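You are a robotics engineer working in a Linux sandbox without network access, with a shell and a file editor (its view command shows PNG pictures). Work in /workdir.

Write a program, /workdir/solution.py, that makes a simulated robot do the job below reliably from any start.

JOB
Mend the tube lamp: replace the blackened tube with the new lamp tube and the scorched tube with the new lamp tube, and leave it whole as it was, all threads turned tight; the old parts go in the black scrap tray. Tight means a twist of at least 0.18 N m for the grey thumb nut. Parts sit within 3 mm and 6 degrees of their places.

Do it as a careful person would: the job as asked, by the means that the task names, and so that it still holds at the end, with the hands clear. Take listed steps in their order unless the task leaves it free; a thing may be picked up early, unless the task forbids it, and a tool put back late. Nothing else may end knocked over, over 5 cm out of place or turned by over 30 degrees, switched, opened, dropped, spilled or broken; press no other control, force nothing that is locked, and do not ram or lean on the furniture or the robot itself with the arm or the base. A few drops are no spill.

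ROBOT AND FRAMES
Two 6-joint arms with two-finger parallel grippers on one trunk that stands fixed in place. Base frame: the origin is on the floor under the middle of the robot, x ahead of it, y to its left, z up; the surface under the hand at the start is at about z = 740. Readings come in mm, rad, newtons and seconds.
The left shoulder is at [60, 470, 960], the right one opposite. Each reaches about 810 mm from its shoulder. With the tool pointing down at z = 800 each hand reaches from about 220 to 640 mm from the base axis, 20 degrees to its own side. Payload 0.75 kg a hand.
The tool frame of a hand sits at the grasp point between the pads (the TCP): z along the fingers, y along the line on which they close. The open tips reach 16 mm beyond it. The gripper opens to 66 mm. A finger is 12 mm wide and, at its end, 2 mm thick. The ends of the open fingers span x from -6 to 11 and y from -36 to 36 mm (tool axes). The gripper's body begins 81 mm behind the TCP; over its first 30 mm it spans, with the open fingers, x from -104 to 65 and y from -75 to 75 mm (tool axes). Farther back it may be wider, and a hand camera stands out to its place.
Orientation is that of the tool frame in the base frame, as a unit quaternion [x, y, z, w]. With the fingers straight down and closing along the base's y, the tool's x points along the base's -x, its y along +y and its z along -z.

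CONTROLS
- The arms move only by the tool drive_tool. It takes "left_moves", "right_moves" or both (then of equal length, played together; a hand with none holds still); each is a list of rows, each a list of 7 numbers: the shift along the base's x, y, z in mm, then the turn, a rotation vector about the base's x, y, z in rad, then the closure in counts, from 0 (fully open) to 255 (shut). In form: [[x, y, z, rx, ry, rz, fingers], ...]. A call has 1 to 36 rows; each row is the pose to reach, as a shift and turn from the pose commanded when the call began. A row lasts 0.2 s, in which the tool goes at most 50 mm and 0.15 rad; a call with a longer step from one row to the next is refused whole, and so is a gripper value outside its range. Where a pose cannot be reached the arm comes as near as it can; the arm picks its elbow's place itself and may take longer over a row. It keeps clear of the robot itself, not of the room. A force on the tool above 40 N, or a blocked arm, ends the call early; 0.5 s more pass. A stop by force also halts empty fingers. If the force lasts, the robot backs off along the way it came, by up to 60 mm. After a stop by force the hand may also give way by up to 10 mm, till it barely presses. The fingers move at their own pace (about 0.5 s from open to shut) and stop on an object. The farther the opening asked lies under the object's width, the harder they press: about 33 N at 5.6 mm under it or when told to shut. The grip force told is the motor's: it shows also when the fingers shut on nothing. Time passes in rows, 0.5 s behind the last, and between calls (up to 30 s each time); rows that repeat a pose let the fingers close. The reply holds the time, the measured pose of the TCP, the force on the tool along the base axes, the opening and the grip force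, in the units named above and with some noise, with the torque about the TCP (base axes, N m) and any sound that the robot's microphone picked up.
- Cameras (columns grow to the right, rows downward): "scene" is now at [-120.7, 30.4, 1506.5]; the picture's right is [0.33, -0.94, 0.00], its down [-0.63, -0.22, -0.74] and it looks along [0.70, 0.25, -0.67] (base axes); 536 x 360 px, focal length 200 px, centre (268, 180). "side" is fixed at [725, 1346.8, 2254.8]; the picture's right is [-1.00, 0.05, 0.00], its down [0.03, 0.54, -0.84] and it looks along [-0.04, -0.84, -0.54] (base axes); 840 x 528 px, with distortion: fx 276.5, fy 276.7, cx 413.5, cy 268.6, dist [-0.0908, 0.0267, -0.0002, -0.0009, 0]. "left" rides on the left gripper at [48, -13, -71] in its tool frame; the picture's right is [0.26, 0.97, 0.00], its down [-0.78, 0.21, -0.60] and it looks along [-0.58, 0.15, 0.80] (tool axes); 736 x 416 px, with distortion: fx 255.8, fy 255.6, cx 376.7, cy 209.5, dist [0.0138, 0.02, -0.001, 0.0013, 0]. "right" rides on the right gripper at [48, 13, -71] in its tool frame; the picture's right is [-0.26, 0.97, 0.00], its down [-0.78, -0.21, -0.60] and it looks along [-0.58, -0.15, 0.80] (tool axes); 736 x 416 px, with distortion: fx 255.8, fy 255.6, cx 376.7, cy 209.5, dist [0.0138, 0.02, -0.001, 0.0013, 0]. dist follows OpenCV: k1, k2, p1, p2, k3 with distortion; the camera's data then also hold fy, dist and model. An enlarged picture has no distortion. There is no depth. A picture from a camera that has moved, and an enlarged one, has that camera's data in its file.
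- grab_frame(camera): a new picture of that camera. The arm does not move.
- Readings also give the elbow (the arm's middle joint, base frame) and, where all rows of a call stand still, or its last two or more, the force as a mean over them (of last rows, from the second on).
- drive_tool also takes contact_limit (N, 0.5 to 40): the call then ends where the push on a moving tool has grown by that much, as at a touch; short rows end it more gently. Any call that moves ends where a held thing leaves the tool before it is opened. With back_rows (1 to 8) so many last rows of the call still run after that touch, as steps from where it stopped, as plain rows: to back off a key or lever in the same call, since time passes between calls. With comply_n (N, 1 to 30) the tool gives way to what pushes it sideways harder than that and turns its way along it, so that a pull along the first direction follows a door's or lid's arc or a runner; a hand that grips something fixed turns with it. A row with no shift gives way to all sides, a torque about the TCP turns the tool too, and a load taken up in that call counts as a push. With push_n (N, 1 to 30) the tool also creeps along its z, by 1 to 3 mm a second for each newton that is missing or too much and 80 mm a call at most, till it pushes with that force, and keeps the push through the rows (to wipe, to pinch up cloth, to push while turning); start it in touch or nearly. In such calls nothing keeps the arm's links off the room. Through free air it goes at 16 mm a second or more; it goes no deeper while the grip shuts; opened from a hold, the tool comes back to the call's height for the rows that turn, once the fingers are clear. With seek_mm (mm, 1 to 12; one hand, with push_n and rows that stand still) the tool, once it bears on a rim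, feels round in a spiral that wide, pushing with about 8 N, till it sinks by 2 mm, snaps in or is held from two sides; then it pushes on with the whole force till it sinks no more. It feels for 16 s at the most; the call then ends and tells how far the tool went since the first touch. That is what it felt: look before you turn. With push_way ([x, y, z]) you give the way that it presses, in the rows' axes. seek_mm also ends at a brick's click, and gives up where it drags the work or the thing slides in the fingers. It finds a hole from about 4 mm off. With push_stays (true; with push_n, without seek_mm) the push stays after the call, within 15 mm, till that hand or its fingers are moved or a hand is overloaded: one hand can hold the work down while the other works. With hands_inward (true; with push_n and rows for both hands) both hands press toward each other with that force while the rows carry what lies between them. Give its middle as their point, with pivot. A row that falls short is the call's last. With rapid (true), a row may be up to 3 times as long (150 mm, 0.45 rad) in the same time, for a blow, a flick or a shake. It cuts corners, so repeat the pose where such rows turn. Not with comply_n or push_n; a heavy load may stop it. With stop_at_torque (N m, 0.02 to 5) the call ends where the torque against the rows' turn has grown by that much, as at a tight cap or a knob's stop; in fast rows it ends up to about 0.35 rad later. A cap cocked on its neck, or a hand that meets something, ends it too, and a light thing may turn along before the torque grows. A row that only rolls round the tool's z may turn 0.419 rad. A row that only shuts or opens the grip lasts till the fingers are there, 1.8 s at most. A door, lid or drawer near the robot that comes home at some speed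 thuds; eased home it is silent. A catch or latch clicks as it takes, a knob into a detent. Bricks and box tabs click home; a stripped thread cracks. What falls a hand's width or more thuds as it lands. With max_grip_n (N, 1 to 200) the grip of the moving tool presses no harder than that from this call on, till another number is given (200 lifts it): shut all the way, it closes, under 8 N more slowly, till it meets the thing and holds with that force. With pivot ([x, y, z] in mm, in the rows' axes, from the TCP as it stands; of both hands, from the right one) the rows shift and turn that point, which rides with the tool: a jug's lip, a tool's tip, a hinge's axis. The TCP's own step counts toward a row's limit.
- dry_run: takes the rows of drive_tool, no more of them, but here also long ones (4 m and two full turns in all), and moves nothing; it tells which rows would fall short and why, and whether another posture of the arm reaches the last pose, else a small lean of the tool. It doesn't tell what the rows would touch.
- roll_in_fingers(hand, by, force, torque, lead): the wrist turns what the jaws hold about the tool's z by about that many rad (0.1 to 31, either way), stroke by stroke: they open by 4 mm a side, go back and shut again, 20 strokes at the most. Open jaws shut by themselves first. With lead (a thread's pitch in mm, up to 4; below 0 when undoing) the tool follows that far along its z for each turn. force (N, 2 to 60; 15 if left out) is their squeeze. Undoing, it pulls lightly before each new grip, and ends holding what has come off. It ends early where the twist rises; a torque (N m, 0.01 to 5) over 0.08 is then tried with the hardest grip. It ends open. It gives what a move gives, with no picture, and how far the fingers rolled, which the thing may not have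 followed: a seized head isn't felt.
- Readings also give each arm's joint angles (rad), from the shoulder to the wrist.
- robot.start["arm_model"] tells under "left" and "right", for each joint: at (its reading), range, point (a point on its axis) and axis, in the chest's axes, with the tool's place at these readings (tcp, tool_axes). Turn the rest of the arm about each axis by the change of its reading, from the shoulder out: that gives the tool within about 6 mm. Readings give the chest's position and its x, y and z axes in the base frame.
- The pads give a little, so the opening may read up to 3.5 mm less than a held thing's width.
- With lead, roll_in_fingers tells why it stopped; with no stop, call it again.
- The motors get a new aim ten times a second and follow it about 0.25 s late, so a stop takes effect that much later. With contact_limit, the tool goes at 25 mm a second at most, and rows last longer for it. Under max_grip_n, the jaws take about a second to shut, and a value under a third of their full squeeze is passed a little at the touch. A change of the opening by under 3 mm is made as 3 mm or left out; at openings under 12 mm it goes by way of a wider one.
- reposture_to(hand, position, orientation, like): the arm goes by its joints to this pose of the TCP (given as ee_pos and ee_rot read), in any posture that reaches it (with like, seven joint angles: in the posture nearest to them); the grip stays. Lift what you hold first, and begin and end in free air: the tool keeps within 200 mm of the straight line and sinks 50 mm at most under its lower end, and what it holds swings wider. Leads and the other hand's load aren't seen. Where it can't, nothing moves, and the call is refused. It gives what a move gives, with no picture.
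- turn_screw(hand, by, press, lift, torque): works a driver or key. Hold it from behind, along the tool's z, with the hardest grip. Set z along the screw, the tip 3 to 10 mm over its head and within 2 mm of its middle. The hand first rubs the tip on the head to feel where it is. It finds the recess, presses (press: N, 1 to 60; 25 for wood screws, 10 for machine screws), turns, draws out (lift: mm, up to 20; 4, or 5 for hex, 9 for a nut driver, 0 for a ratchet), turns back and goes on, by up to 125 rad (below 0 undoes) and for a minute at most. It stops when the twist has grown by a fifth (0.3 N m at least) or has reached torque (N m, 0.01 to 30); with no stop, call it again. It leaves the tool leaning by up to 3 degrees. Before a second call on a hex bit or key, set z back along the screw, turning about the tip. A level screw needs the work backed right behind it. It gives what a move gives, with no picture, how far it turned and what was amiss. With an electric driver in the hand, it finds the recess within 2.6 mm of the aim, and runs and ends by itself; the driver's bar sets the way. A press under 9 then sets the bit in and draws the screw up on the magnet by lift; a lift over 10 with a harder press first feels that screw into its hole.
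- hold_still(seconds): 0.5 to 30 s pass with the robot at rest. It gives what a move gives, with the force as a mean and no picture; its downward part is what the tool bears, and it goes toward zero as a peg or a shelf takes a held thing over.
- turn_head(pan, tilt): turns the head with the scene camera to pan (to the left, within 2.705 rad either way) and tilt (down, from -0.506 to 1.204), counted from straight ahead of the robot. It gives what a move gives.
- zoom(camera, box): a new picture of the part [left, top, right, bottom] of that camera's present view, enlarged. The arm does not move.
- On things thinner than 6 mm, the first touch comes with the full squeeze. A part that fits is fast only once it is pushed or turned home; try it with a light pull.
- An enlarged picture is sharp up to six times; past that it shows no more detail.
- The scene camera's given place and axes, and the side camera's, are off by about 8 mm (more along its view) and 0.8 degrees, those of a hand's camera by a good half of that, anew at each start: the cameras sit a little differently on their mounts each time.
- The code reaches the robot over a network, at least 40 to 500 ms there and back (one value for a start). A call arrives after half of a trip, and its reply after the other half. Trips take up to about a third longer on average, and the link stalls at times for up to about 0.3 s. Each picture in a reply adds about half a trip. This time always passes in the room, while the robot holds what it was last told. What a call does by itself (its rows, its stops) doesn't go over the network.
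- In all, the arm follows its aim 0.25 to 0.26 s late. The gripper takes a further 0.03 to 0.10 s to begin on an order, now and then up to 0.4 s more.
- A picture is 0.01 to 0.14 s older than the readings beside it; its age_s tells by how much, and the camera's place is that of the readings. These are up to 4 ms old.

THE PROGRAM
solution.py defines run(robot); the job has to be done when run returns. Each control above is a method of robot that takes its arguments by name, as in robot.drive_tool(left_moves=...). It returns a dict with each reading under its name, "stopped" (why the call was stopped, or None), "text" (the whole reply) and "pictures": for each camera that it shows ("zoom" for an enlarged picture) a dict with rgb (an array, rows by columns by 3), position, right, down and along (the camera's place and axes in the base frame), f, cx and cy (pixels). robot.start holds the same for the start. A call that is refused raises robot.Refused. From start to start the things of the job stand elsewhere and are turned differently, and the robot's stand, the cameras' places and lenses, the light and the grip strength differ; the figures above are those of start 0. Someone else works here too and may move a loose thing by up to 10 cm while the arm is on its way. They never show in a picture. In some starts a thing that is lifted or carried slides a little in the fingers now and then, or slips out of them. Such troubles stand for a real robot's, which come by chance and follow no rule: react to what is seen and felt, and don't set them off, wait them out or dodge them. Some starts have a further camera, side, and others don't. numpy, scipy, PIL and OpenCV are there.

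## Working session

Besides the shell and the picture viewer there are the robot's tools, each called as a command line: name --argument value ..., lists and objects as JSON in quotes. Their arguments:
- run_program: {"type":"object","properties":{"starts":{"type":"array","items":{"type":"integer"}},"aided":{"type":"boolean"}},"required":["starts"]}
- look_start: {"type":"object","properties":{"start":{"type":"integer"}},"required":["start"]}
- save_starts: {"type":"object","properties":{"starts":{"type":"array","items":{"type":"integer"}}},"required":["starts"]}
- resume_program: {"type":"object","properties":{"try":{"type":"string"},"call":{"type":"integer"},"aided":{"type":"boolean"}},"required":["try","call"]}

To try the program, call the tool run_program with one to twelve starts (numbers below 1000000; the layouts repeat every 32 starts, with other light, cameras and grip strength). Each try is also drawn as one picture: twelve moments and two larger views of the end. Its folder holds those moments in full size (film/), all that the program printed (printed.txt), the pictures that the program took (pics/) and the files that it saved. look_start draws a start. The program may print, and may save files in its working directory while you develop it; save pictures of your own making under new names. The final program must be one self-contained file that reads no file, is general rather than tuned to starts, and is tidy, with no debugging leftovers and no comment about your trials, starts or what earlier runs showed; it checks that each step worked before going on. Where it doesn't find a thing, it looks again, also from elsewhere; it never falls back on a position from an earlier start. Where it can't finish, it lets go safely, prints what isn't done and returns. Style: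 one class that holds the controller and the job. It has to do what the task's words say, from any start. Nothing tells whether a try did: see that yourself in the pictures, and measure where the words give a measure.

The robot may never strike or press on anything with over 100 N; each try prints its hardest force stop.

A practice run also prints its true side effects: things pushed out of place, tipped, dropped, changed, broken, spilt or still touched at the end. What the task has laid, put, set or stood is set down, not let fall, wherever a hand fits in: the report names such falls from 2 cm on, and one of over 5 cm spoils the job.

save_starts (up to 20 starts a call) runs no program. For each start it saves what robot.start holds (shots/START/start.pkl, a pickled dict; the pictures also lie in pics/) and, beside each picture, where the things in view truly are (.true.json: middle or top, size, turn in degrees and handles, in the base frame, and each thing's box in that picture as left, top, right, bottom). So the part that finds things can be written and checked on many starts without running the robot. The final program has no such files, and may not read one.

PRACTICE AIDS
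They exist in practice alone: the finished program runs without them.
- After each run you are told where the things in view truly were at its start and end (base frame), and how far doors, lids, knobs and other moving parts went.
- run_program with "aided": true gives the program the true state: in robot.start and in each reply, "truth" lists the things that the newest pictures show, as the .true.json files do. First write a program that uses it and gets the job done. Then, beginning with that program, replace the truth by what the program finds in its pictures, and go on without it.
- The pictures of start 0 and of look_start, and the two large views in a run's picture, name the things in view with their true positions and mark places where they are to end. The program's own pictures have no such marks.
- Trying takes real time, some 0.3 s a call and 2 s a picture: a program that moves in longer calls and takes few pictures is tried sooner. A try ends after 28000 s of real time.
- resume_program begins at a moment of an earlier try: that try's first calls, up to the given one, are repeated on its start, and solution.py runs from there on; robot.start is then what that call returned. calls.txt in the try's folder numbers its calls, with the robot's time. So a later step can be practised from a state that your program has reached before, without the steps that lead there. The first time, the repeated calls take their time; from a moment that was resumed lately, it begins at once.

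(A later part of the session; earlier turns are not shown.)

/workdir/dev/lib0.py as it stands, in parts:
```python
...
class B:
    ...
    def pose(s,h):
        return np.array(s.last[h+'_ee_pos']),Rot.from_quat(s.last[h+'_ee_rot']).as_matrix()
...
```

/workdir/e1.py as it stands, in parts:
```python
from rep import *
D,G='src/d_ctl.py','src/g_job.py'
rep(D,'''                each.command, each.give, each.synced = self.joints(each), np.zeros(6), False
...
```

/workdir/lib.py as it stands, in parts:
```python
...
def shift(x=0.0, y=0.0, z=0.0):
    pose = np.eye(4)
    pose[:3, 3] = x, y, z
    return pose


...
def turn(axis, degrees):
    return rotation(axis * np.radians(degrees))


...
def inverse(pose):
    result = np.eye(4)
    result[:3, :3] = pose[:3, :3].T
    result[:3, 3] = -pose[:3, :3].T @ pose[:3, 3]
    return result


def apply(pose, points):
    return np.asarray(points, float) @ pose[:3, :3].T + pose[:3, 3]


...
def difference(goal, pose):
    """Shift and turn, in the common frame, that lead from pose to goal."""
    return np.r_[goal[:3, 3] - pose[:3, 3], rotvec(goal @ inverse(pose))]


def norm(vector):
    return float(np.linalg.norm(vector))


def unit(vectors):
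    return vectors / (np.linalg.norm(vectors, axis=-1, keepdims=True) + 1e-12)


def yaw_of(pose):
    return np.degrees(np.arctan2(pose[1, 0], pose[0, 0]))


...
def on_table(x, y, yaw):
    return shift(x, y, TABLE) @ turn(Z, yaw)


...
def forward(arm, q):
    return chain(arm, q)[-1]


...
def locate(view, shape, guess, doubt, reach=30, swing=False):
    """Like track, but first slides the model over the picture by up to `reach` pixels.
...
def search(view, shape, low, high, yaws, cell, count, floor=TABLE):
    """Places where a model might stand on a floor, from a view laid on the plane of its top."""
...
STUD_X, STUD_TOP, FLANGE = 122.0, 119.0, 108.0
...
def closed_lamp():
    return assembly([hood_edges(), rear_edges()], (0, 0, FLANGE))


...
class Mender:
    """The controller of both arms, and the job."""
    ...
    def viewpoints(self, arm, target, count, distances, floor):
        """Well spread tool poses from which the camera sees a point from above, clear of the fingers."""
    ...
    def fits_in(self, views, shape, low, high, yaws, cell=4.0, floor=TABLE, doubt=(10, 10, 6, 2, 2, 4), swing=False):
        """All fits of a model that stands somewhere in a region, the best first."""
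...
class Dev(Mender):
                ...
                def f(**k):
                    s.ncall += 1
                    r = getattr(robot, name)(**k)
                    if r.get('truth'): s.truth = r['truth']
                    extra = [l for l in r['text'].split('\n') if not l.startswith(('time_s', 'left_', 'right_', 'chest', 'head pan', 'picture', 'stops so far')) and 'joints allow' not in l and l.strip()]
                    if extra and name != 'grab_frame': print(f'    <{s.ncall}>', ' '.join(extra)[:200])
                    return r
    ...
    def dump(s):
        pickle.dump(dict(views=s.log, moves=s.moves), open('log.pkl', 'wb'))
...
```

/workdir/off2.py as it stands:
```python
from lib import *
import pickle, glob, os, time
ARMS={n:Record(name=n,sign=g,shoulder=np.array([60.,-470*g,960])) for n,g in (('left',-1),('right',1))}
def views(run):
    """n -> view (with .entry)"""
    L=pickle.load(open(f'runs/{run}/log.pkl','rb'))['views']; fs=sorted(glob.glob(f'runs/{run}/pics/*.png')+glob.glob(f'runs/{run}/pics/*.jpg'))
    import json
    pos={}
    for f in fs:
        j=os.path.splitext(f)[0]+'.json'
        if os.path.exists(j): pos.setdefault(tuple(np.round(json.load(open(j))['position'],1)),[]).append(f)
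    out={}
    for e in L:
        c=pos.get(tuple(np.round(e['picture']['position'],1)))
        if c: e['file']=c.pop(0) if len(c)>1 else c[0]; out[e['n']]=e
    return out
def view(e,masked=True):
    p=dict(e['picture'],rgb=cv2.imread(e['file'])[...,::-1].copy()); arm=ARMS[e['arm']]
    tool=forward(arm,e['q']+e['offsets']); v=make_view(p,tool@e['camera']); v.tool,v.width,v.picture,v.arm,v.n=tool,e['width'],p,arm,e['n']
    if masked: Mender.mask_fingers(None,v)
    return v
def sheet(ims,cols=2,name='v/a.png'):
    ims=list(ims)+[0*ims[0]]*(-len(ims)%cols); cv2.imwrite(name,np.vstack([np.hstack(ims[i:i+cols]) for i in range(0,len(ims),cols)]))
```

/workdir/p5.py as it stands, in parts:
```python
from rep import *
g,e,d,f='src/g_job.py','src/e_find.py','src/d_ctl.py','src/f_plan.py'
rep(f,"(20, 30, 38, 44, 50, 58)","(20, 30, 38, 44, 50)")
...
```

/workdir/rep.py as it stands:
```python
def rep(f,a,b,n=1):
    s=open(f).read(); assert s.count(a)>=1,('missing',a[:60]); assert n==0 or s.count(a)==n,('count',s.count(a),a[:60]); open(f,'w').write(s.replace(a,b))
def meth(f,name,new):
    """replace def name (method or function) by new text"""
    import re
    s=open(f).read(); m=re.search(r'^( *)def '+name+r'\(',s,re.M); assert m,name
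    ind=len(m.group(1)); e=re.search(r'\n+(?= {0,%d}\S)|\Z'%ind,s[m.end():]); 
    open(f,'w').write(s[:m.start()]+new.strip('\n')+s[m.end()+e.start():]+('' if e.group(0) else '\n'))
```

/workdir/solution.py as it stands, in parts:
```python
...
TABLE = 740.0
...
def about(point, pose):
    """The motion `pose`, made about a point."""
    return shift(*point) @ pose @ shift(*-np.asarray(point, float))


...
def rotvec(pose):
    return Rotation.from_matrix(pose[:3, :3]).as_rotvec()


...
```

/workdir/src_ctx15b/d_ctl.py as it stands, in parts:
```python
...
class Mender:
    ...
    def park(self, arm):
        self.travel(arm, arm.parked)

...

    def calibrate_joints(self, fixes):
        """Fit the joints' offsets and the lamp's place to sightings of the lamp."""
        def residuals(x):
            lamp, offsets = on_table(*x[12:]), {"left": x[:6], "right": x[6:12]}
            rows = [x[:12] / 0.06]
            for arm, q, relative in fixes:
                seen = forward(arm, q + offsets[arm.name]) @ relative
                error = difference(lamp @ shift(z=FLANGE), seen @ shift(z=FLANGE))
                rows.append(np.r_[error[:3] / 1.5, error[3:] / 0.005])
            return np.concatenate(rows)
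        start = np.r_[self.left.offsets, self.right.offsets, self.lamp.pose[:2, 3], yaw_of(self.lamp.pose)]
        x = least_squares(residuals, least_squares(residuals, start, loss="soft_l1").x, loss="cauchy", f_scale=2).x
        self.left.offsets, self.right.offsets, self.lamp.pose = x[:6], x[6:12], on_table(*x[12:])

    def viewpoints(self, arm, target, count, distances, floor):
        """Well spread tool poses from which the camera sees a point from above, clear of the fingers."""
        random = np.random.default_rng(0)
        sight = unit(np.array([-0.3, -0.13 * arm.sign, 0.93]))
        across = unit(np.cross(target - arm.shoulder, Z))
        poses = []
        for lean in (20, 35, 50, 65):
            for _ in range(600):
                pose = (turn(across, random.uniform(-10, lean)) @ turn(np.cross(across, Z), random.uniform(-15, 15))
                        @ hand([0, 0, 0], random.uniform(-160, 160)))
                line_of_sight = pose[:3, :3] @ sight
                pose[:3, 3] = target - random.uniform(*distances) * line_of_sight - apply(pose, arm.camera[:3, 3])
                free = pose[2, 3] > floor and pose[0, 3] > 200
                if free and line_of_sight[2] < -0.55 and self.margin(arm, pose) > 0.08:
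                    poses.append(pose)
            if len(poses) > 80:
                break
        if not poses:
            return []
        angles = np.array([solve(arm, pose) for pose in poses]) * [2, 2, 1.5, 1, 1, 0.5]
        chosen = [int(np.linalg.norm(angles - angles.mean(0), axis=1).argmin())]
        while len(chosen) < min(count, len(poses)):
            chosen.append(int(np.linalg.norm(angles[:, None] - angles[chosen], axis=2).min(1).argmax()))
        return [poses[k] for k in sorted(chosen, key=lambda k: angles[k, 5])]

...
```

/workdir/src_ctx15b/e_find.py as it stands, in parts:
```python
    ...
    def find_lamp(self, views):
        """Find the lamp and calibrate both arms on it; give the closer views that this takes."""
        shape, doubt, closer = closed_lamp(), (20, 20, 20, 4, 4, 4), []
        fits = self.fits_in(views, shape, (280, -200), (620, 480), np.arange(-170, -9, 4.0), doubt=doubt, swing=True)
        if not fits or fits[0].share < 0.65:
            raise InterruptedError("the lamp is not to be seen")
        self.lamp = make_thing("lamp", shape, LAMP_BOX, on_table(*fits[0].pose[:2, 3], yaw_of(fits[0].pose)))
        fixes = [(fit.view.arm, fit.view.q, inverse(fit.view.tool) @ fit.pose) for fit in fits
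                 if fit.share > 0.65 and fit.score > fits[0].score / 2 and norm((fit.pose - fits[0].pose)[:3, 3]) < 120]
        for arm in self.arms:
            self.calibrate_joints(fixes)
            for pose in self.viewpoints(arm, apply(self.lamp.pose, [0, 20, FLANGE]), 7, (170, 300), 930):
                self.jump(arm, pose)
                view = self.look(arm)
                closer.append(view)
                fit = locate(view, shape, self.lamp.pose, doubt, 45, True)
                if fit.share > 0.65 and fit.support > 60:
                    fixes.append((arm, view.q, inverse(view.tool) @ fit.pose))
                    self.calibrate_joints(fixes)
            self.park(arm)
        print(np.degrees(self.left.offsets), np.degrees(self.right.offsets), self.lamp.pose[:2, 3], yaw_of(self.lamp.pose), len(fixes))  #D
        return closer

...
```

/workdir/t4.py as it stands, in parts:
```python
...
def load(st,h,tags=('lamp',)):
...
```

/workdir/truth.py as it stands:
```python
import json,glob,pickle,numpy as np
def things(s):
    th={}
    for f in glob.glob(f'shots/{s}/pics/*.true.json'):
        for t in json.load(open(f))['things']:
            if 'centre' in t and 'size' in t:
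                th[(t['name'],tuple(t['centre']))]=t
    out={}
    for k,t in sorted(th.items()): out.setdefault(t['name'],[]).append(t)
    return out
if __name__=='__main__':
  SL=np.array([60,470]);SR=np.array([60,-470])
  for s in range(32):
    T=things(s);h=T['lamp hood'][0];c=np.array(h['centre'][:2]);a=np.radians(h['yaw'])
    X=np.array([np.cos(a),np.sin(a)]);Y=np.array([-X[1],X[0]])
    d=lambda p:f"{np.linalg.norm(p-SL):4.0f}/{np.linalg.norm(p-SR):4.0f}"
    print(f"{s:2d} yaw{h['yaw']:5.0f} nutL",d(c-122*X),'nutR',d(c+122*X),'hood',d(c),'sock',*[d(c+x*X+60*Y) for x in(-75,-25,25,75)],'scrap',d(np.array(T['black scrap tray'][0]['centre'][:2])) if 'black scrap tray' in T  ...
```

```bash
cd /workdir && cat > t94.py <<'E'
from off2 import *
import sys
from multiprocessing import Pool
def one(job):
    run,ns=job
    V=views(run); ns=ns or [n for n in sorted(V) if n<=66]
    k=[i for i,n in enumerate(ns) if V[n]['width']<30][1]
    cam={a:[V[n]['camera'] for n in sorted(V) if V[n]['arm']==a and n>ns[k]][:1] for a in ARMS}
    vs=[]
    for n in ns[:k]:
        if V[n]['width']>50:
            e=dict(V[n]); e['camera']=(cam[e['arm']] or [e['camera']])[0]; v=view(e); v.q=e['q']; vs.append(v)
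    shape,doubt=closed_lamp(),(20,20,20,4,4,4)
    fits=Mender.fits_in(None,vs[3:7]+vs[-4:],shape,(280, -200), (620, 480), np.arange(-170, -9, 4.0), doubt=doubt, swing=True)
    first=[(f.view.arm.name,f.view.q,inverse(f.view.tool)@f.pose) for f in fits if f.share>0.65 and f.score>fits[0].score/2 and norm((f.pose-fits[0].pose)[:3,3])<120]
    more=[]
    for n in ns[k+1:k+15]:
        if V[n]['items']: break
        v=view(V[n]); f=locate(v,shape,V[n]['lamp'],doubt,45,True)
        if f.share>0.65 and f.support>60: more.append((v.arm.name,V[n]['q'],inverse(v.tool)@f.pose))
    return run,on_table(*fits[0].pose[:2,3],yaw_of(fits[0].pose)),first,more,np.r_[V[ns[0]]['offsets'],V[ns[k]]['offsets']]
jobs=[('060_start297',sorted(views('060_start297'))[-22:])]+[(os.path.basename(f),None) for f in sorted(glob.glob('runs/05[57]_start*'))]
with Pool(2) as p: pickle.dump(p.map(one,jobs,1),open('fixes.pkl','wb'))
E
time OMP_NUM_THREADS=1 ./py t94.py
```

```text
real	2m8.329s
user	3m49.696s
sys	0m5.382s
```

```bash
cd /workdir && cat > t95.py <<'E'
from off2 import *
import re,time
from truth import things
def errors(x,fixes):
    lamp, offsets = on_table(*x[12:]), {"left": x[:6], "right": x[6:12]}
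    return np.array([difference(lamp @ shift(z=FLANGE), forward(ARMS[a], q + offsets[a]) @ rel @ shift(z=FLANGE)) for a,q,rel in fixes])
def old(x,fixes):
    r=lambda x:np.r_[x[:12]/0.06,(errors(x,fixes)/([1.5]*3+[.005]*3)).ravel()]
    return least_squares(r, least_squares(r, x, loss="soft_l1").x, loss="cauchy", f_scale=2).x
def new(x,fixes):
    r=lambda x:np.r_[x[:12]/0.078,np.arcsinh(errors(x,fixes)/([2]*3+[.0065]*3)).ravel()]
    return least_squares(r, x, method='lm',ftol=1e-6).x
for run,lamp,first,more,off in pickle.load(open('fixes.pkl','rb')):
    h=things(int(re.search(r'start(\d+)',run)[1])%32)['lamp hood'][0]; t=np.r_[h['centre'][:2],h['yaw']]
    out=f"{run[:3]}{run[9:]} first {''.join(a[0] for a,_,_ in first):9} more {sum(a=='left' for a,_,_ in more)}+{sum(a=='right' for a,_,_ in more)}"
    R=[]
    for f in (old,new):
        x=np.r_[off,lamp[:2,3],yaw_of(lamp)]; t0=time.time(); worst=0
        for k in (0,3,7,10,len(more)):
            x=f(x,first+more[:k]); worst=max(worst,norm(x[12:14]-t[:2]))
        out+=f" | {x[12:]-t} w{worst:.0f} {time.time()-t0:.1f}s"; R.append(x)
    e=errors(x,first+more)
    print(out,'dq %.2f'%np.degrees(abs(R[0]-R[1])[:12].max()),'res',np.percentile(np.linalg.norm(e[:,:3],axis=1),[50,100]),'maxoff %.1f'%np.degrees(abs(x[:12]).max()))
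E
./py t95.py
```

```text
060297 first llllll    more 7+0 | [ 35.2 115.8  14.3] w130 2.1s | [14.9 37.   4.4] w40 0.5s dq 9.92 res [ 0.5 20.8] maxoff 4.4
055202 first rllll     more 7+7 | [-1.8  3.  -0.1] w5 1.4s | [-1.8  3.  -0.1] w5 0.8s dq 0.00 res [0.8 7.4] maxoff 1.9
055203 first llllrlrr  more 7+7 | [-2.1 -3.  -0.4] w5 1.8s | [-2.1 -3.1 -0.4] w5 1.1s dq 0.03 res [1.3 2.9] maxoff 3.9
055210 first lllllr    more 7+7 | [-5.6  2.5  0.2] w8 1.9s | [-5.5  2.5  0.2] w8 0.9s dq 0.00 res [ 1.3 25.8] maxoff 2.5
055213 first llrlrrrl  more 7+7 | [ 1.3 -1.2 -0.3] w4 2.2s | [ 1.3 -1.2 -0.3] w4 1.2s dq 0.04 res [ 1.3 37.1] maxoff 2.8
055258 first llrr      more 7+7 | [ 2.4 -3.2 -0.5] w5 1.2s | [ 2.4 -3.2 -0.6] w6 0.7s dq 0.03 res [0.8 1.6] maxoff 7.9
055259 first rrlrr     more 7+7 | [-2.4 -1.5  0.1] w8 1.5s | [-2.4 -1.5  0.1] w8 0.9s dq 0.02 res [1.1 4.4] maxoff 2.2
055262 first rrrlll    more 7+7 | [ 4.6 -2.1  0.3] w5 1.4s | [ 4.6 -2.1  0.3] w5 0.9s dq 0.02 res [0.7 2.9] maxoff 1.9
055274 first llllrl    more 7+7 | [-5.3  2.7  0.1] w8 1.7s | [-5.3  2.7  0.1] w9 0.9s dq 0.01 res [ 0.8 24.9] maxoff 2.4
055276 first lll       more 7+3 | [-3.  -0.7 -0.2] w5 1.1s | [-3.  -0.7 -0.2] w5 0.5s dq 0.02 res [0.8 1.7] maxoff 2.9
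055279 first llrr      more 7+7 | [-0.1  1.8  0.2] w5 1.4s | [-0.1  1.8  0.2] w4 0.7s dq 0.00 res [1. 2.] maxoff 5.2
055280 first rllr      more 7+7 | [2.4 2.3 0.6] w3 1.2s | [2.4 2.3 0.6] w3 0.7s dq 0.01 res [0.8 3.4] maxoff 2.4
055284 first lrll      more 7+7 | [-3.7  5.3  1.1] w11 1.2s | [-3.7  5.4  1.1] w10 0.7s dq 0.01 res [0.8 1.8] maxoff 3.0
057203 first lllrrrr   more 7+7 | [-2.2 -2.3 -0.4] w5 1.7s | [-2.2 -2.3 -0.4] w5 1.1s dq 0.01 res [1.5 3.3] maxoff 4.0
057258 first lllrr     more 7+7 | [ 2.2 -3.3 -0.5] w4 1.3s | [ 2.3 -3.3 -0.6] w4 0.7s dq 0.03 res [0.8 1.7] maxoff 7.9
057288 first lrrlrrl   more 7+7 | [ 3.3 -7.7 -0.5] w9 1.9s | [ 3.2 -7.7 -0.5] w9 0.9s dq 0.02 res [ 0.8 24.7] maxoff 2.2
057289 first rrrrll    more 7+7 | [ 4.   0.7 -1.2] w5 1.3s | [ 4.   0.7 -1.2] w6 1.1s dq 0.03 res [1.1 3.4] maxoff 6.6
057292 first rlrlrlllr more 7+7 | [-2.5  3.1  0.5] w5 1.9s | [-2.6  3.2  0.5] w6 1.1s dq 0.04 res [ 1.3 33.3] maxoff 3.1
057293 first rllr      more 7+7 | [ 1.4 -2.8  0.3] w6 1.3s | [ 1.4 -2.9  0.3] w6 0.8s dq 0.02 res [1.  3.6] maxoff 3.7
057295 first rrrrllrl  more 7+7 | [1.9 0.4 0.4] w8 2.0s | [1.9 0.4 0.4] w8 1.1s dq 0.02 res [1.5 5.9] maxoff 2.5
057296 first rlrllr    more 7+7 | [6.7 1.8 0.6] w9 1.6s | [6.7 1.8 0.6] w8 0.9s dq 0.00 res [ 0.9 44.6] maxoff 3.0
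057297 first lllll     more 7+3 | [2.4 4.6 0.2] w19 1.9s | [2.5 4.8 0.2] w16 0.7s dq 0.07 res [ 0.6 22. ] maxoff 2.9
057300 first rlllrr    more 7+7 | [-0.8 -6.4 -0.5] w7 2.0s | [-0.8 -6.4 -0.5] w7 0.9s dq 0.01 res [1.  5.8] maxoff 3.9
057305 first lrl       more 7+7 | [-4.4 -1.1  0.4] w13 1.6s | [-4.3 -1.   0.4] w12 0.7s dq 0.02 res [0.8 9.6] maxoff 4.3
057319 first rlrllr    more 7+7 | [1.8 3.7 0.3] w4 1.8s | [1.8 3.6 0.3] w4 1.2s dq 0.04 res [ 1.2 31.1] maxoff 1.7
```

```bash
cd /workdir && python3 - <<'E'
from rep import *
rep('t95.py',"""def new(x,fixes):
    r=lambda x:np.r_[x[:12]/0.078,np.arcsinh(errors(x,fixes)/""","""def new(x,fixes):
    r=lambda x:np.r_[x[:12]/0.078,np.arcsinh((errors(x,fixes).reshape(-1,3)@turn(Z,x[14])[:3,:3]).reshape(-1,6)/""")
E
./py t95.py | cut -c1-140; cat > t96.py <<'E'
from off2 import *
from truth import things
m=Mender.__new__(Mender)
for a in ARMS.values(): a.offsets=np.zeros(6); a.camera=shift(48,13*a.sign,-71)
for s in range(32):
    h=things(s)['lamp hood'][0]; t=apply(on_table(*h['centre'][:2],h['yaw']),[0,20,FLANGE])
    d=[norm((t-a.shoulder)[:2]) for a in ARMS.values()]
    if max(d)>730:
        a=list(ARMS.values())[int(np.argmax(d))]
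        print(s,a.name,round(max(d)),[len(m.viewpoints(a,t+k*unit(t-a.shoulder),50,(170,far),930)) for far in (300,380) for k in (0,25)])
E
./py t96.py
```

```text
060297 first llllll    more 7+0 | [ 35.2 115.8  14.3] w130 2.1s | [ 2.   3.1 -0. ] w4 0.4s dq 14.37 res [ 0.5 20.9] maxoff 2.9
055202 first rllll     more 7+7 | [-1.8  3.  -0.1] w5 1.4s | [-1.8  3.  -0.1] w4 0.8s dq 0.01 res [0.8 7.4] maxoff 1.9
055203 first llllrlrr  more 7+7 | [-2.1 -3.  -0.4] w5 1.8s | [-1.8 -2.8 -0.4] w5 1.1s dq 0.06 res [1.3 2.8] maxoff 3.9
055210 first lllllr    more 7+7 | [-5.6  2.5  0.2] w8 1.9s | [-5.7  2.4  0.2] w8 0.9s dq 0.07 res [ 1.3 25.9] maxoff 2.5
055213 first llrlrrrl  more 7+7 | [ 1.3 -1.2 -0.3] w4 2.2s | [ 0.9 -1.3 -0.2] w5 1.3s dq 0.08 res [ 1.5 37.2] maxoff 2.8
055258 first llrr      more 7+7 | [ 2.4 -3.2 -0.5] w5 1.2s | [ 2.4 -3.2 -0.6] w6 0.7s dq 0.03 res [0.8 1.6] maxoff 7.9
055259 first rrlrr     more 7+7 | [-2.4 -1.5  0.1] w8 1.5s | [-2.4 -1.5  0.1] w8 0.9s dq 0.02 res [1.1 4.4] maxoff 2.2
055262 first rrrlll    more 7+7 | [ 4.6 -2.1  0.3] w5 1.5s | [ 4.6 -2.1  0.3] w5 0.9s dq 0.02 res [0.7 2.9] maxoff 1.9
055274 first llllrl    more 7+7 | [-5.3  2.7  0.1] w8 1.7s | [-5.3  2.6  0.1] w8 0.8s dq 0.03 res [ 0.8 25. ] maxoff 2.4
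055276 first lll       more 7+3 | [-3.  -0.7 -0.2] w5 1.2s | [-3.  -0.7 -0.2] w5 0.6s dq 0.01 res [0.8 1.7] maxoff 2.9
055279 first llrr      more 7+7 | [-0.1  1.8  0.2] w5 1.4s | [-0.   1.8  0.2] w4 0.7s dq 0.04 res [1.1 2.1] maxoff 5.3
055280 first rllr      more 7+7 | [2.4 2.3 0.6] w3 1.2s | [2.4 2.3 0.6] w3 0.8s dq 0.02 res [0.8 3.4] maxoff 2.4
055284 first lrll      more 7+7 | [-3.7  5.3  1.1] w11 1.2s | [-3.5  5.4  1.1] w10 0.8s dq 0.04 res [0.8 1.9] maxoff 3.0
057203 first lllrrrr   more 7+7 | [-2.2 -2.3 -0.4] w5 1.7s | [-1.7 -2.1 -0.4] w5 1.2s dq 0.10 res [1.4 3.5] maxoff 3.9
057258 first lllrr     more 7+7 | [ 2.2 -3.3 -0.5] w4 1.3s | [ 2.3 -3.3 -0.6] w4 0.7s dq 0.03 res [0.8 1.7] maxoff 7.9
057288 first lrrlrrl   more 7+7 | [ 3.3 -7.7 -0.5] w9 1.9s | [ 3.2 -7.7 -0.5] w9 0.9s dq 0.04 res [ 0.8 24.8] maxoff 2.2
057289 first rrrrll    more 7+7 | [ 4.   0.7 -1.2] w5 1.3s | [ 4.   0.7 -1.2] w6 1.1s dq 0.03 res [1.1 3.4] maxoff 6.6
057292 first rlrlrlllr more 7+7 | [-2.5  3.1  0.5] w5 1.9s | [-2.5  3.2  0.5] w6 1.2s dq 0.07 res [ 1.3 33.3] maxoff 3.1
057293 first rllr      more 7+7 | [ 1.4 -2.8  0.3] w6 1.3s | [ 1.6 -2.9  0.3] w6 0.8s dq 0.07 res [1.  3.6] maxoff 3.7
057295 first rrrrllrl  more 7+7 | [1.9 0.4 0.4] w8 2.1s | [1.9 0.4 0.4] w8 1.1s dq 0.02 res [1.5 5.9] maxoff 2.5
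057296 first rlrllr    more 7+7 | [6.7 1.8 0.6] w9 1.6s | [6.5 2.  0.5] w8 0.9s dq 0.10 res [ 0.9 44.8] maxoff 3.1
057297 first lllll     more 7+3 | [2.4 4.6 0.2] w19 1.8s | [2.4 4.6 0.2] w5 0.7s dq 0.08 res [ 0.6 22.1] maxoff 3.0
057300 first rlllrr    more 7+7 | [-0.8 -6.4 -0.5] w7 1.9s | [-0.8 -6.4 -0.5] w7 1.0s dq 0.02 res [0.9 5.8] maxoff 3.9
057305 first lrl       more 7+7 | [-4.4 -1.1  0.4] w13 1.6s | [-4.5 -1.1  0.4] w12 0.9s dq 0.07 res [0.8 9.8] maxoff 4.3
057319 first rlrllr    more 7+7 | [1.8 3.7 0.3] w4 1.8s | [2.  3.5 0.4] w6 1.3s dq 0.15 res [ 1.1 31.1] maxoff 1.7
9 right 868 [17, 8, 34, 24]
14 right 749 [50, 50, 50, 50]
17 right 748 [50, 50, 50, 50]
18 right 776 [50, 50, 50, 50]
20 right 913 [1, 0, 11, 4]
22 right 774 [50, 50, 50, 50]
23 right 774 [50, 50, 50, 50]
29 right 738 [50, 50, 50, 50]
```

```bash
cd /workdir && python3 - <<'E'
from rep import *
meth('src/d_ctl.py','calibrate_joints','''
    def calibrate_joints(self, fixes):
        """Fit the joints' offsets and the lamp's place to sightings of the lamp; those far off count for little."""
        def residuals(x):
            lamp, offsets = on_table(*x[12:]), {"left": x[:6], "right": x[6:12]}
            rows = [x[:12] / 0.078]
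            for arm, q, relative in fixes:
                error = about(-FLANGE * Z, inverse(lamp) @ forward(arm, q + offsets[arm.name]) @ relative)
                rows.append(np.arcsinh(np.r_[error[:3, 3] / 2, rotvec(error) / 0.0065]))
            return np.concatenate(rows)
        start = np.r_[self.left.offsets, self.right.offsets, self.lamp.pose[:2, 3], yaw_of(self.lamp.pose)]
        x = least_squares(residuals, start, method="lm", ftol=1e-6).x
        self.left.offsets, self.right.offsets, self.lamp.pose = x[:6], x[6:12], on_table(*x[12:])
''')
rep('src/d_ctl.py','def viewpoints(self, arm, target, count, distances, floor):','def viewpoints(self, arm, target, count):')
rep('src/d_ctl.py','for lean in (20, 35, 50, 65):','for lean, nearest in ((20, 170), (35, 170), (50, 170), (65, 170), (65, 290)):')
rep('src/d_ctl.py','''                line_of_sight = pose[:3, :3] @ sight
                pose[:3, 3] = target - random.uniform(*distances) * line_of_sight - apply(pose, arm.camera[:3, 3])
                free = pose[2, 3] > floor and pose[0, 3] > 200
''','''                line_of_sight, distance = pose[:3, :3] @ sight, nearest + random.uniform(0, 130)
                pose[:3, 3] = target - distance * line_of_sight - apply(pose, arm.camera[:3, 3])
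                free = pose[2, 3] > TABLE + 190 and pose[0, 3] > 200
''')
rep('src/e_find.py',"[0, 20, FLANGE]), 7, (170, 300), 930):","[0, 20, FLANGE]), 7):")
rep('src/e_find.py','''                    self.calibrate_joints(fixes)
            self.park(arm)
''','''                    self.calibrate_joints(fixes)
            self.park(arm)
            if sum(seer is arm for seer, _, _ in fixes) < 2:
                raise InterruptedError(f"the {arm.name} hand doesn't see the lamp")
''')
rep('t96.py',"[len(m.viewpoints(a,t+k*unit(t-a.shoulder),50,(170,far),930)) for far in (300,380) for k in (0,25)]","[len(m.viewpoints(a,t+k*unit(t-a.shoulder),50)) for k in (0,25)],[(p[:3,3].round().astype(int).tolist(),round(norm(apply(p,a.camera[:3,3])-t))) for p in m.viewpoints(a,t,7)] if max(d)>800 else ''")
E
./mk.sh dev/all.py; ./py t96.py; ./final.sh | tail -2; rm -rf src_ctx15b; cp -r src src_ctx15b; cp solution.py final_v1.py
```

```text
9 right 868 [50, 45] [([391, 163, 973], 286), ([486, 85, 990], 319), ([386, 46, 1031], 399), ([362, 104, 1045], 381), ([360, 112, 1049], 380), ([477, 79, 981], 320), ([383, 176, 998], 300)]
14 right 749 [50, 50] 
17 right 748 [50, 50] 
18 right 776 [50, 50] 
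20 right 913 [29, 12] [([444, 142, 1011], 360), ([395, 138, 1015], 367), ([328, 171, 1025], 363), ([332, 211, 982], 308), ([269, 199, 1010], 363), ([345, 233, 977], 285), ([425, 165, 976], 320)]
22 right 774 [50, 50] 
23 right 774 [50, 50] 
29 right 738 [50, 50] 
2247 solution.py
0
```

run_program --starts '[301,302,303,304,307,308,310,313,314,315,317,318]'

```text
start 301: the program ran to its end; ended at 1648 s after 859 calls; force stops 0; side effects: none; picture: runs/061_start301/film.png
truly, at the start (base frame, mm): tube lamp middle [420.0, 31.0, 799.0], turned -79.0 degrees; lamp hood middle [388.0, 25.0, 851.0], turned -79.0 degrees; lamp tube middle [443.0, 428.0, 762.0], turned -98.0 degrees; lamp tube middle [435.0, 370.0, 762.0], turned -98.0 degrees; grey thumb nut middle [365.0, 145.0, 855.0], turned -79.0 degrees; grey thumb nut middle [410.0, -95.0, 855.0], turned -79.0 degrees; black scrap tray top [437.0, -354.0, 744.0], turned -72.0 degrees; black scrap tray middle [437.0, -354.0, 755.0], turned -72.0 degrees; blue tube tray middle [443.0, 399.0, 752.0], turned -98.0 degrees
truly, at the end (base frame, mm): tube lamp middle [415.0, 23.0, 799.0], turned -84.0 degrees; lamp hood middle [382.0, 19.0, 851.0], turned -84.0 degrees; lamp tube middle [396.0, 96.0, 806.0], turned -84.0 degrees; lamp tube middle [406.0, -3.0, 806.0], turned -84.0 degrees; grey thumb nut middle [369.0, 141.0, 855.0], turned 86.0 degrees; grey thumb nut middle [395.0, -102.0, 855.0], turned 65.0 degrees; blackened tube middle [428.0, -320.0, 753.0], turned 107.0 degrees; scorched tube middle [442.0, -365.0, 753.0], turned 107.0 degrees; black scrap tray top [436.0, -350.0, 744.0], turned -72.0 degrees; blue tube tray middle [442.0, 399.0, 752.0], turned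 -98.0 degrees; black scrap tray middle [436.0, -350.0, 755.0], turned -72.0 degrees
truly, parts that move: pink mailer left inner wall turns from 90 (shut) to 0 (open) degrees: 0 at the start, 0 to 0 on the way, 0 at the end
Trying again: the nut has gone from its place
The lamp is mended.

start 302: the program ran to its end; ended at 1529 s after 822 calls; force stops 0; side effects: none; picture: runs/061_start302/film.png
truly, at the start (base frame, mm): tube lamp middle [487.0, 156.0, 799.0], turned -85.0 degrees; lamp hood middle [454.0, 153.0, 851.0], turned -85.0 degrees; lamp tube middle [440.0, 623.0, 762.0], turned -65.0 degrees; lamp tube middle [464.0, 571.0, 762.0], turned -65.0 degrees; grey thumb nut middle [444.0, 275.0, 855.0], turned -85.0 degrees; grey thumb nut middle [464.0, 31.0, 855.0], turned -85.0 degrees; black scrap tray top [385.0, -227.0, 744.0], turned -79.0 degrees; black scrap tray middle [385.0, -227.0, 755.0], turned -79.0 degrees
truly, at the end (base frame, mm): tube lamp middle [484.0, 149.0, 799.0], turned -89.0 degrees; lamp hood middle [450.0, 148.0, 851.0], turned -89.0 degrees; lamp tube middle [471.0, 224.0, 806.0], turned -89.0 degrees; lamp tube middle [473.0, 124.0, 806.0], turned -89.0 degrees; grey thumb nut middle [448.0, 270.0, 855.0], turned 57.0 degrees; grey thumb nut middle [453.0, 26.0, 855.0], turned 47.0 degrees; blackened tube middle [381.0, -206.0, 753.0], turned -79.0 degrees; scorched tube middle [393.0, -254.0, 753.0], turned -79.0 degrees; black scrap tray top [385.0, -227.0, 744.0], turned -79.0 degrees; blue tube tray middle [455.0, 599.0, 752.0], turned -65.0 degrees
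truly, parts that move: pink mailer left inner wall turns from 90 (shut) to 0 (open) degrees: 0 at the start, 0 to 0 on the way, 0 at the end
The lamp is mended.

start 303: the program ran to its end; ended at 1583 s after 806 calls; force stops 0; side effects: none; picture: runs/061_start303/film.png
truly, at the start (base frame, mm): tube lamp middle [432.0, 109.0, 799.0], turned -106.0 degrees; lamp hood middle [400.0, 118.0, 851.0], turned -106.0 degrees; lamp tube middle [413.0, 574.0, 762.0], turned -97.0 degrees; lamp tube middle [406.0, 516.0, 762.0], turned -97.0 degrees; grey thumb nut middle [434.0, 235.0, 855.0], turned -106.0 degrees; grey thumb nut middle [365.0, 1.0, 855.0], turned -106.0 degrees; black scrap tray top [486.0, -213.0, 744.0], turned -66.0 degrees; black scrap tray middle [486.0, -213.0, 755.0], turned -66.0 degrees
truly, at the end (base frame, mm): tube lamp middle [427.0, 108.0, 799.0], turned -106.0 degrees; lamp hood middle [396.0, 118.0, 851.0], turned -106.0 degrees; lamp tube middle [437.0, 184.0, 806.0], turned -106.0 degrees; lamp tube middle [410.0, 87.0, 806.0], turned -106.0 degrees; grey thumb nut middle [429.0, 235.0, 855.0], turned 27.0 degrees; grey thumb nut middle [362.0, 0.0, 855.0], turned 24.0 degrees; blackened tube middle [483.0, -191.0, 753.0], turned 115.0 degrees; scorched tube middle [501.0, -235.0, 753.0], turned 115.0 degrees; black scrap tray top [486.0, -213.0, 744.0], turned -66.0 degrees; blue tube tray middle [413.0, 545.0, 752.0], turned -97.0 degrees
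truly, parts that move: pink mailer left inner wall turns from 90 (shut) to 0 (open) degrees: 0 at the start, 0 to 0 on the way, 0 at the end
The lamp is mended.

start 304: the program ran to its end; ended at 1700 s after 862 calls; force stops 0; side effects: none; picture: runs/061_start304/film.png
truly, at the start (base frame, mm): tube lamp middle [432.0, 111.0, 799.0], turned -125.0 degrees; lamp hood middle [405.0, 130.0, 851.0], turned -125.0 degrees; lamp tube middle [452.0, 671.0, 762.0], turned -92.0 degrees; lamp tube middle [450.0, 613.0, 762.0], turned -92.0 degrees; grey thumb nut middle [475.0, 230.0, 855.0], turned -125.0 degrees; grey thumb nut middle [335.0, 30.0, 855.0], turned -125.0 degrees; black scrap tray top [417.0, -186.0, 744.0], turned -65.0 degrees; black scrap tray middle [417.0, -186.0, 755.0], turned -65.0 degrees
truly, at the end (base frame, mm): tube lamp middle [433.0, 112.0, 799.0], turned -122.0 degrees; lamp hood middle [405.0, 130.0, 851.0], turned -122.0 degrees; lamp tube middle [463.0, 181.0, 806.0], turned -122.0 degrees; lamp tube middle [410.0, 97.0, 806.0], turned -122.0 degrees; grey thumb nut middle [470.0, 232.0, 855.0], turned 19.0 degrees; grey thumb nut middle [339.0, 26.0, 855.0], turned 11.0 degrees; blackened tube middle [413.0, -166.0, 753.0], turned 115.0 degrees; scorched tube middle [433.0, -206.0, 753.0], turned 115.0 degrees; black scrap tray top [417.0, -186.0, 744.0], turned -65.0 degrees; blue tube tray middle [455.0, 642.0, 752.0], turned -92.0 degrees
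Trying again: the left arm was stopped
The lamp is mended.

start 307: the program ran to its end; ended at 1877 s after 825 calls; force stops 0; side effects: none; picture: runs/061_start307/film.png
truly, at the start (base frame, mm): tube lamp middle [458.0, 93.0, 799.0], turned -118.0 degrees; lamp hood middle [428.0, 108.0, 851.0], turned -118.0 degrees; lamp tube middle [423.0, 583.0, 762.0], turned -106.0 degrees; lamp tube middle [407.0, 527.0, 762.0], turned -106.0 degrees; grey thumb nut middle [485.0, 216.0, 855.0], turned -118.0 degrees; grey thumb nut middle [372.0, 0.0, 855.0], turned -118.0 degrees; black scrap tray top [401.0, -174.0, 744.0], turned -99.0 degrees; black scrap tray middle [401.0, -174.0, 755.0], turned -99.0 degrees
truly, at the end (base frame, mm): tube lamp middle [459.0, 95.0, 799.0], turned -116.0 degrees; lamp hood middle [429.0, 111.0, 851.0], turned -116.0 degrees; lamp tube middle [481.0, 168.0, 806.0], turned -116.0 degrees; lamp tube middle [437.0, 78.0, 806.0], turned -116.0 degrees; grey thumb nut middle [482.0, 219.0, 855.0], turned 37.0 degrees; grey thumb nut middle [376.0, 0.0, 855.0], turned 23.0 degrees; blackened tube middle [404.0, -147.0, 753.0], turned 81.0 degrees; scorched tube middle [399.0, -199.0, 753.0], turned -98.0 degrees; black scrap tray top [401.0, -174.0, 744.0], turned -99.0 degrees; blue tube tray middle [418.0, 554.0, 752.0], turned -106.0 degrees
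Trying again: the right arm was stopped
The lamp is mended.

start 308: the program ran to its end; ended at 1738 s after 818 calls; force stops 0; side effects: none; picture: runs/061_start308/film.png
truly, at the start (base frame, mm): tube lamp middle [439.0, 368.0, 799.0], turned -83.0 degrees; lamp hood middle [407.0, 364.0, 851.0], turned -83.0 degrees; lamp tube middle [438.0, 634.0, 762.0], turned -87.0 degrees; lamp tube middle [441.0, 576.0, 762.0], turned -87.0 degrees; grey thumb nut middle [393.0, 485.0, 855.0], turned -83.0 degrees; grey thumb nut middle [421.0, 243.0, 855.0], turned -83.0 degrees; black scrap tray top [448.0, -126.0, 744.0], turned -119.0 degrees; blue tube tray middle [443.0, 605.0, 752.0], turned -87.0 degrees
truly, at the end (base frame, mm): tube lamp middle [436.0, 366.0, 799.0], turned -85.0 degrees; lamp hood middle [404.0, 363.0, 851.0], turned -86.0 degrees; lamp tube middle [419.0, 440.0, 806.0], turned -85.0 degrees; lamp tube middle [427.0, 341.0, 806.0], turned -85.0 degrees; grey thumb nut middle [394.0, 485.0, 855.0], turned 52.0 degrees; grey thumb nut middle [413.0, 242.0, 855.0], turned 58.0 degrees; blackened tube middle [466.0, -103.0, 753.0], turned 61.0 degrees; scorched tube middle [445.0, -145.0, 753.0], turned 61.0 degrees; black scrap tray top [448.0, -126.0, 744.0], turned -119.0 degrees; blue tube tray middle [443.0, 605.0, 752.0], turned -87.0 degrees
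truly, parts that move: pink mailer left inner wall turns from 90 (shut) to 0 (open) degrees: 0 at the start, 0 to 0 on the way, 0 at the end
The lamp is mended.

start 310: the program ran to its end; ended at 1779 s after 848 calls; force stops 0; side effects: none; picture: runs/061_start310/film.png
truly, at the start (base frame, mm): tube lamp middle [464.0, 203.0, 799.0], turned -65.0 degrees; lamp hood middle [434.0, 189.0, 851.0], turned -65.0 degrees; lamp tube middle [404.0, 578.0, 762.0], turned -95.0 degrees; lamp tube middle [399.0, 520.0, 762.0], turned -95.0 degrees; grey thumb nut middle [382.0, 300.0, 855.0], turned -65.0 degrees; grey thumb nut middle [486.0, 79.0, 855.0], turned -65.0 degrees; black scrap tray top [446.0, -193.0, 744.0], turned -107.0 degrees; black scrap tray middle [446.0, -193.0, 755.0], turned -107.0 degrees; blue tube tray middle [405.0, 549.0, 752.0], turned -95.0 degrees
truly, at the end (base frame, mm): tube lamp middle [465.0, 195.0, 799.0], turned -72.0 degrees; lamp hood middle [433.0, 184.0, 851.0], turned -72.0 degrees; lamp tube middle [431.0, 263.0, 806.0], turned -72.0 degrees; lamp tube middle [462.0, 168.0, 806.0], turned -72.0 degrees; grey thumb nut middle [472.0, 69.0, 855.0], turned 76.0 degrees; blackened tube middle [460.0, -170.0, 753.0], turned 72.0 degrees; scorched tube middle [442.0, -218.0, 753.0], turned -107.0 degrees; black scrap tray top [447.0, -193.0, 744.0], turned -107.0 degrees; blue tube tray middle [405.0, 549.0, 752.0], turned -95.0 degrees
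truly, parts that move: pink mailer left inner wall turns from 90 (shut) to 0 (open) degrees: 0 at the start, 0 to 0 on the way, 0 at the end
The lamp is mended.

start 313: the program ran to its end; ended at 1489 s after 817 calls; force stops 0; side effects: none; picture: runs/061_start313/film.png
truly, at the start (base frame, mm): tube lamp middle [421.0, 173.0, 799.0], turned -76.0 degrees; lamp hood middle [389.0, 165.0, 851.0], turned -76.0 degrees; lamp tube middle [454.0, 633.0, 762.0], turned -101.0 degrees; lamp tube middle [443.0, 576.0, 762.0], turned -101.0 degrees; grey thumb nut middle [361.0, 284.0, 855.0], turned -76.0 degrees; grey thumb nut middle [418.0, 46.0, 855.0], turned -76.0 degrees; black scrap tray top [417.0, -136.0, 744.0], turned -104.0 degrees; black scrap tray middle [417.0, -136.0, 755.0], turned -104.0 degrees; blue tube tray middle [452.0, 604.0, 752.0], turned -101.0 degrees
truly, at the end (base frame, mm): tube lamp middle [418.0, 165.0, 799.0], turned -81.0 degrees; lamp hood middle [385.0, 160.0, 851.0], turned -80.0 degrees; lamp tube middle [394.0, 237.0, 806.0], turned -81.0 degrees; lamp tube middle [411.0, 139.0, 806.0], turned -81.0 degrees; grey thumb nut middle [365.0, 280.0, 855.0], turned 74.0 degrees; grey thumb nut middle [405.0, 40.0, 855.0], turned 58.0 degrees; blackened tube middle [422.0, -111.0, 753.0], turned 76.0 degrees; scorched tube middle [408.0, -158.0, 753.0], turned 76.0 degrees; black scrap tray top [417.0, -136.0, 744.0], turned -104.0 degrees; blue tube tray middle [452.0, 604.0, 752.0], turned -101.0 degrees
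truly, parts that move: pink mailer left inner wall turns from 90 (shut) to 0 (open) degrees: 0 at the start, 0 to 0 on the way, 0 at the end
The lamp is mended.

start 314: the program ran to its end; ended at 1613 s after 808 calls; force stops 0; side effects: none; picture: runs/061_start314/film.png
truly, at the start (base frame, mm): tube lamp middle [468.0, 71.0, 799.0], turned -68.0 degrees; lamp hood middle [438.0, 59.0, 851.0], turned -68.0 degrees; lamp tube middle [501.0, 535.0, 762.0], turned -114.0 degrees; lamp tube middle [477.0, 482.0, 762.0], turned -114.0 degrees; grey thumb nut middle [392.0, 172.0, 855.0], turned -68.0 degrees; grey thumb nut middle [483.0, -55.0, 855.0], turned -68.0 degrees; black scrap tray top [414.0, -325.0, 744.0], turned -102.0 degrees; black scrap tray middle [414.0, -325.0, 755.0], turned -102.0 degrees
truly, at the end (base frame, mm): tube lamp middle [467.0, 63.0, 799.0], turned -76.0 degrees; lamp hood middle [435.0, 55.0, 851.0], turned -76.0 degrees; lamp tube middle [438.0, 133.0, 806.0], turned -76.0 degrees; lamp tube middle [462.0, 36.0, 806.0], turned -76.0 degrees; grey thumb nut middle [405.0, 173.0, 855.0], turned 79.0 degrees; grey thumb nut middle [465.0, -64.0, 855.0], turned 60.0 degrees; blackened tube middle [420.0, -303.0, 753.0], turned -101.0 degrees; scorched tube middle [412.0, -350.0, 753.0], turned -101.0 degrees; black scrap tray top [414.0, -325.0, 744.0], turned -102.0 degrees; blue tube tray middle [492.0, 507.0, 752.0], turned -114.0 degrees; black scrap tray middle [414.0, -325.0, 755.0], turned -102.0 degrees
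The lamp is mended.

start 315: the program ran to its end; ended at 1822 s after 827 calls; force stops 0; side effects: none; picture: runs/061_start315/film.png
truly, at the start (base frame, mm): tube lamp middle [462.0, 141.0, 799.0], turned -48.0 degrees; lamp hood middle [438.0, 119.0, 851.0], turned -48.0 degrees; lamp tube middle [491.0, 520.0, 762.0], turned -89.0 degrees; lamp tube middle [492.0, 462.0, 762.0], turned -89.0 degrees; grey thumb nut middle [355.0, 209.0, 855.0], turned -48.0 degrees; grey thumb nut middle [520.0, 29.0, 855.0], turned -48.0 degrees; black scrap tray top [533.0, -261.0, 744.0], turned -58.0 degrees; blue tube tray middle [495.0, 491.0, 752.0], turned -89.0 degrees
truly, at the end (base frame, mm): tube lamp middle [464.0, 134.0, 799.0], turned -56.0 degrees; lamp hood middle [437.0, 116.0, 851.0], turned -56.0 degrees; lamp tube middle [412.0, 190.0, 806.0], turned -56.0 degrees; lamp tube middle [469.0, 107.0, 806.0], turned -56.0 degrees; grey thumb nut middle [368.0, 216.0, 855.0], turned 98.0 degrees; grey thumb nut middle [506.0, 15.0, 855.0], turned 101.0 degrees; blackened tube middle [523.0, -242.0, 753.0], turned 123.0 degrees; scorched tube middle [549.0, -283.0, 753.0], turned 123.0 degrees; black scrap tray top [533.0, -261.0, 744.0], turned -58.0 degrees; blue tube tray middle [495.0, 491.0, 752.0], turned -89.0 degrees
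truly, parts that move: pink mailer left inner wall turns from 90 (shut) to 0 (open) degrees: 0 at the start, 0 to 0 on the way, 0 at the end
The lamp is mended.

start 317: the program ran to its end; ended at 1767 s after 925 calls; force stops 0; side effects: none; picture: runs/061_start317/film.png
truly, at the start (base frame, mm): tube lamp middle [474.0, 156.0, 799.0], turned -56.0 degrees; lamp hood middle [447.0, 137.0, 851.0], turned -56.0 degrees; lamp tube middle [511.0, 474.0, 762.0], turned -102.0 degrees; lamp tube middle [500.0, 417.0, 762.0], turned -102.0 degrees; grey thumb nut middle [379.0, 239.0, 855.0], turned -56.0 degrees; black scrap tray middle [539.0, -336.0, 755.0], turned -123.0 degrees; blue tube tray middle [509.0, 445.0, 752.0], turned -102.0 degrees
truly, at the end (base frame, mm): tube lamp middle [475.0, 148.0, 799.0], turned -64.0 degrees; lamp hood middle [446.0, 132.0, 851.0], turned -64.0 degrees; grey thumb nut middle [500.0, 24.0, 855.0], turned 70.0 degrees; blackened tube middle [552.0, -316.0, 753.0], turned 57.0 degrees; scorched tube middle [525.0, -356.0, 753.0], turned 57.0 degrees; black scrap tray top [539.0, -336.0, 744.0], turned -123.0 degrees; blue tube tray middle [509.0, 445.0, 752.0], turned -102.0 degrees
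truly, parts that move: pink mailer left inner wall turns from 90 (shut) to 0 (open) degrees: 0 at the start, 0 to 0 on the way, 0 at the end
Trying again: the nut has gone from its place
The lamp is mended.

start 318: the program ran to its end; ended at 1643 s after 786 calls; force stops 0; side effects: none; picture: runs/061_start318/film.png
truly, at the start (base frame, mm): tube lamp middle [478.0, 72.0, 799.0], turned -42.0 degrees; lamp hood middle [456.0, 47.0, 851.0], turned -42.0 degrees; lamp tube middle [483.0, 632.0, 762.0], turned -105.0 degrees; lamp tube middle [468.0, 575.0, 762.0], turned -105.0 degrees; grey thumb nut middle [366.0, 129.0, 855.0], turned -42.0 degrees; grey thumb nut middle [547.0, -34.0, 855.0], turned -42.0 degrees; black scrap tray top [484.0, -232.0, 744.0], turned -66.0 degrees; black scrap tray middle [484.0, -232.0, 755.0], turned -66.0 degrees
truly, at the end (base frame, mm): tube lamp middle [480.0, 70.0, 799.0], turned -47.0 degrees; lamp hood middle [456.0, 47.0, 851.0], turned -47.0 degrees; lamp tube middle [420.0, 117.0, 806.0], turned -47.0 degrees; lamp tube middle [489.0, 44.0, 806.0], turned -47.0 degrees; grey thumb nut middle [372.0, 136.0, 855.0], turned 108.0 degrees; grey thumb nut middle [539.0, -42.0, 855.0], turned 109.0 degrees; blackened tube middle [478.0, -211.0, 753.0], turned 115.0 degrees; scorched tube middle [499.0, -257.0, 753.0], turned 115.0 degrees; black scrap tray top [484.0, -232.0, 744.0], turned -66.0 degrees; blue tube tray middle [479.0, 603.0, 752.0], turned -105.0 degrees
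truly, parts that move: pink mailer left inner wall turns from 90 (shut) to 0 (open) degrees: 0 at the start, 0 to 0 on the way, 0 at the end
The lamp is mended.
```

```bash
cd /workdir; ls runs/061_start304 | head; sed -n 100,104p runs/061_start304/calls.txt | cut -c1-250; grep -n -i "stop" runs/061_start*/calls.txt | cut -c1-260
```

```text
calls.txt
film
film.png
pics
printed.txt
solution.py
100 189.6 s drive_tool
101 189.8 s grab_frame
102 194.8 s drive_tool
103 196.2 s drive_tool
104 200.5 s drive_tool
```

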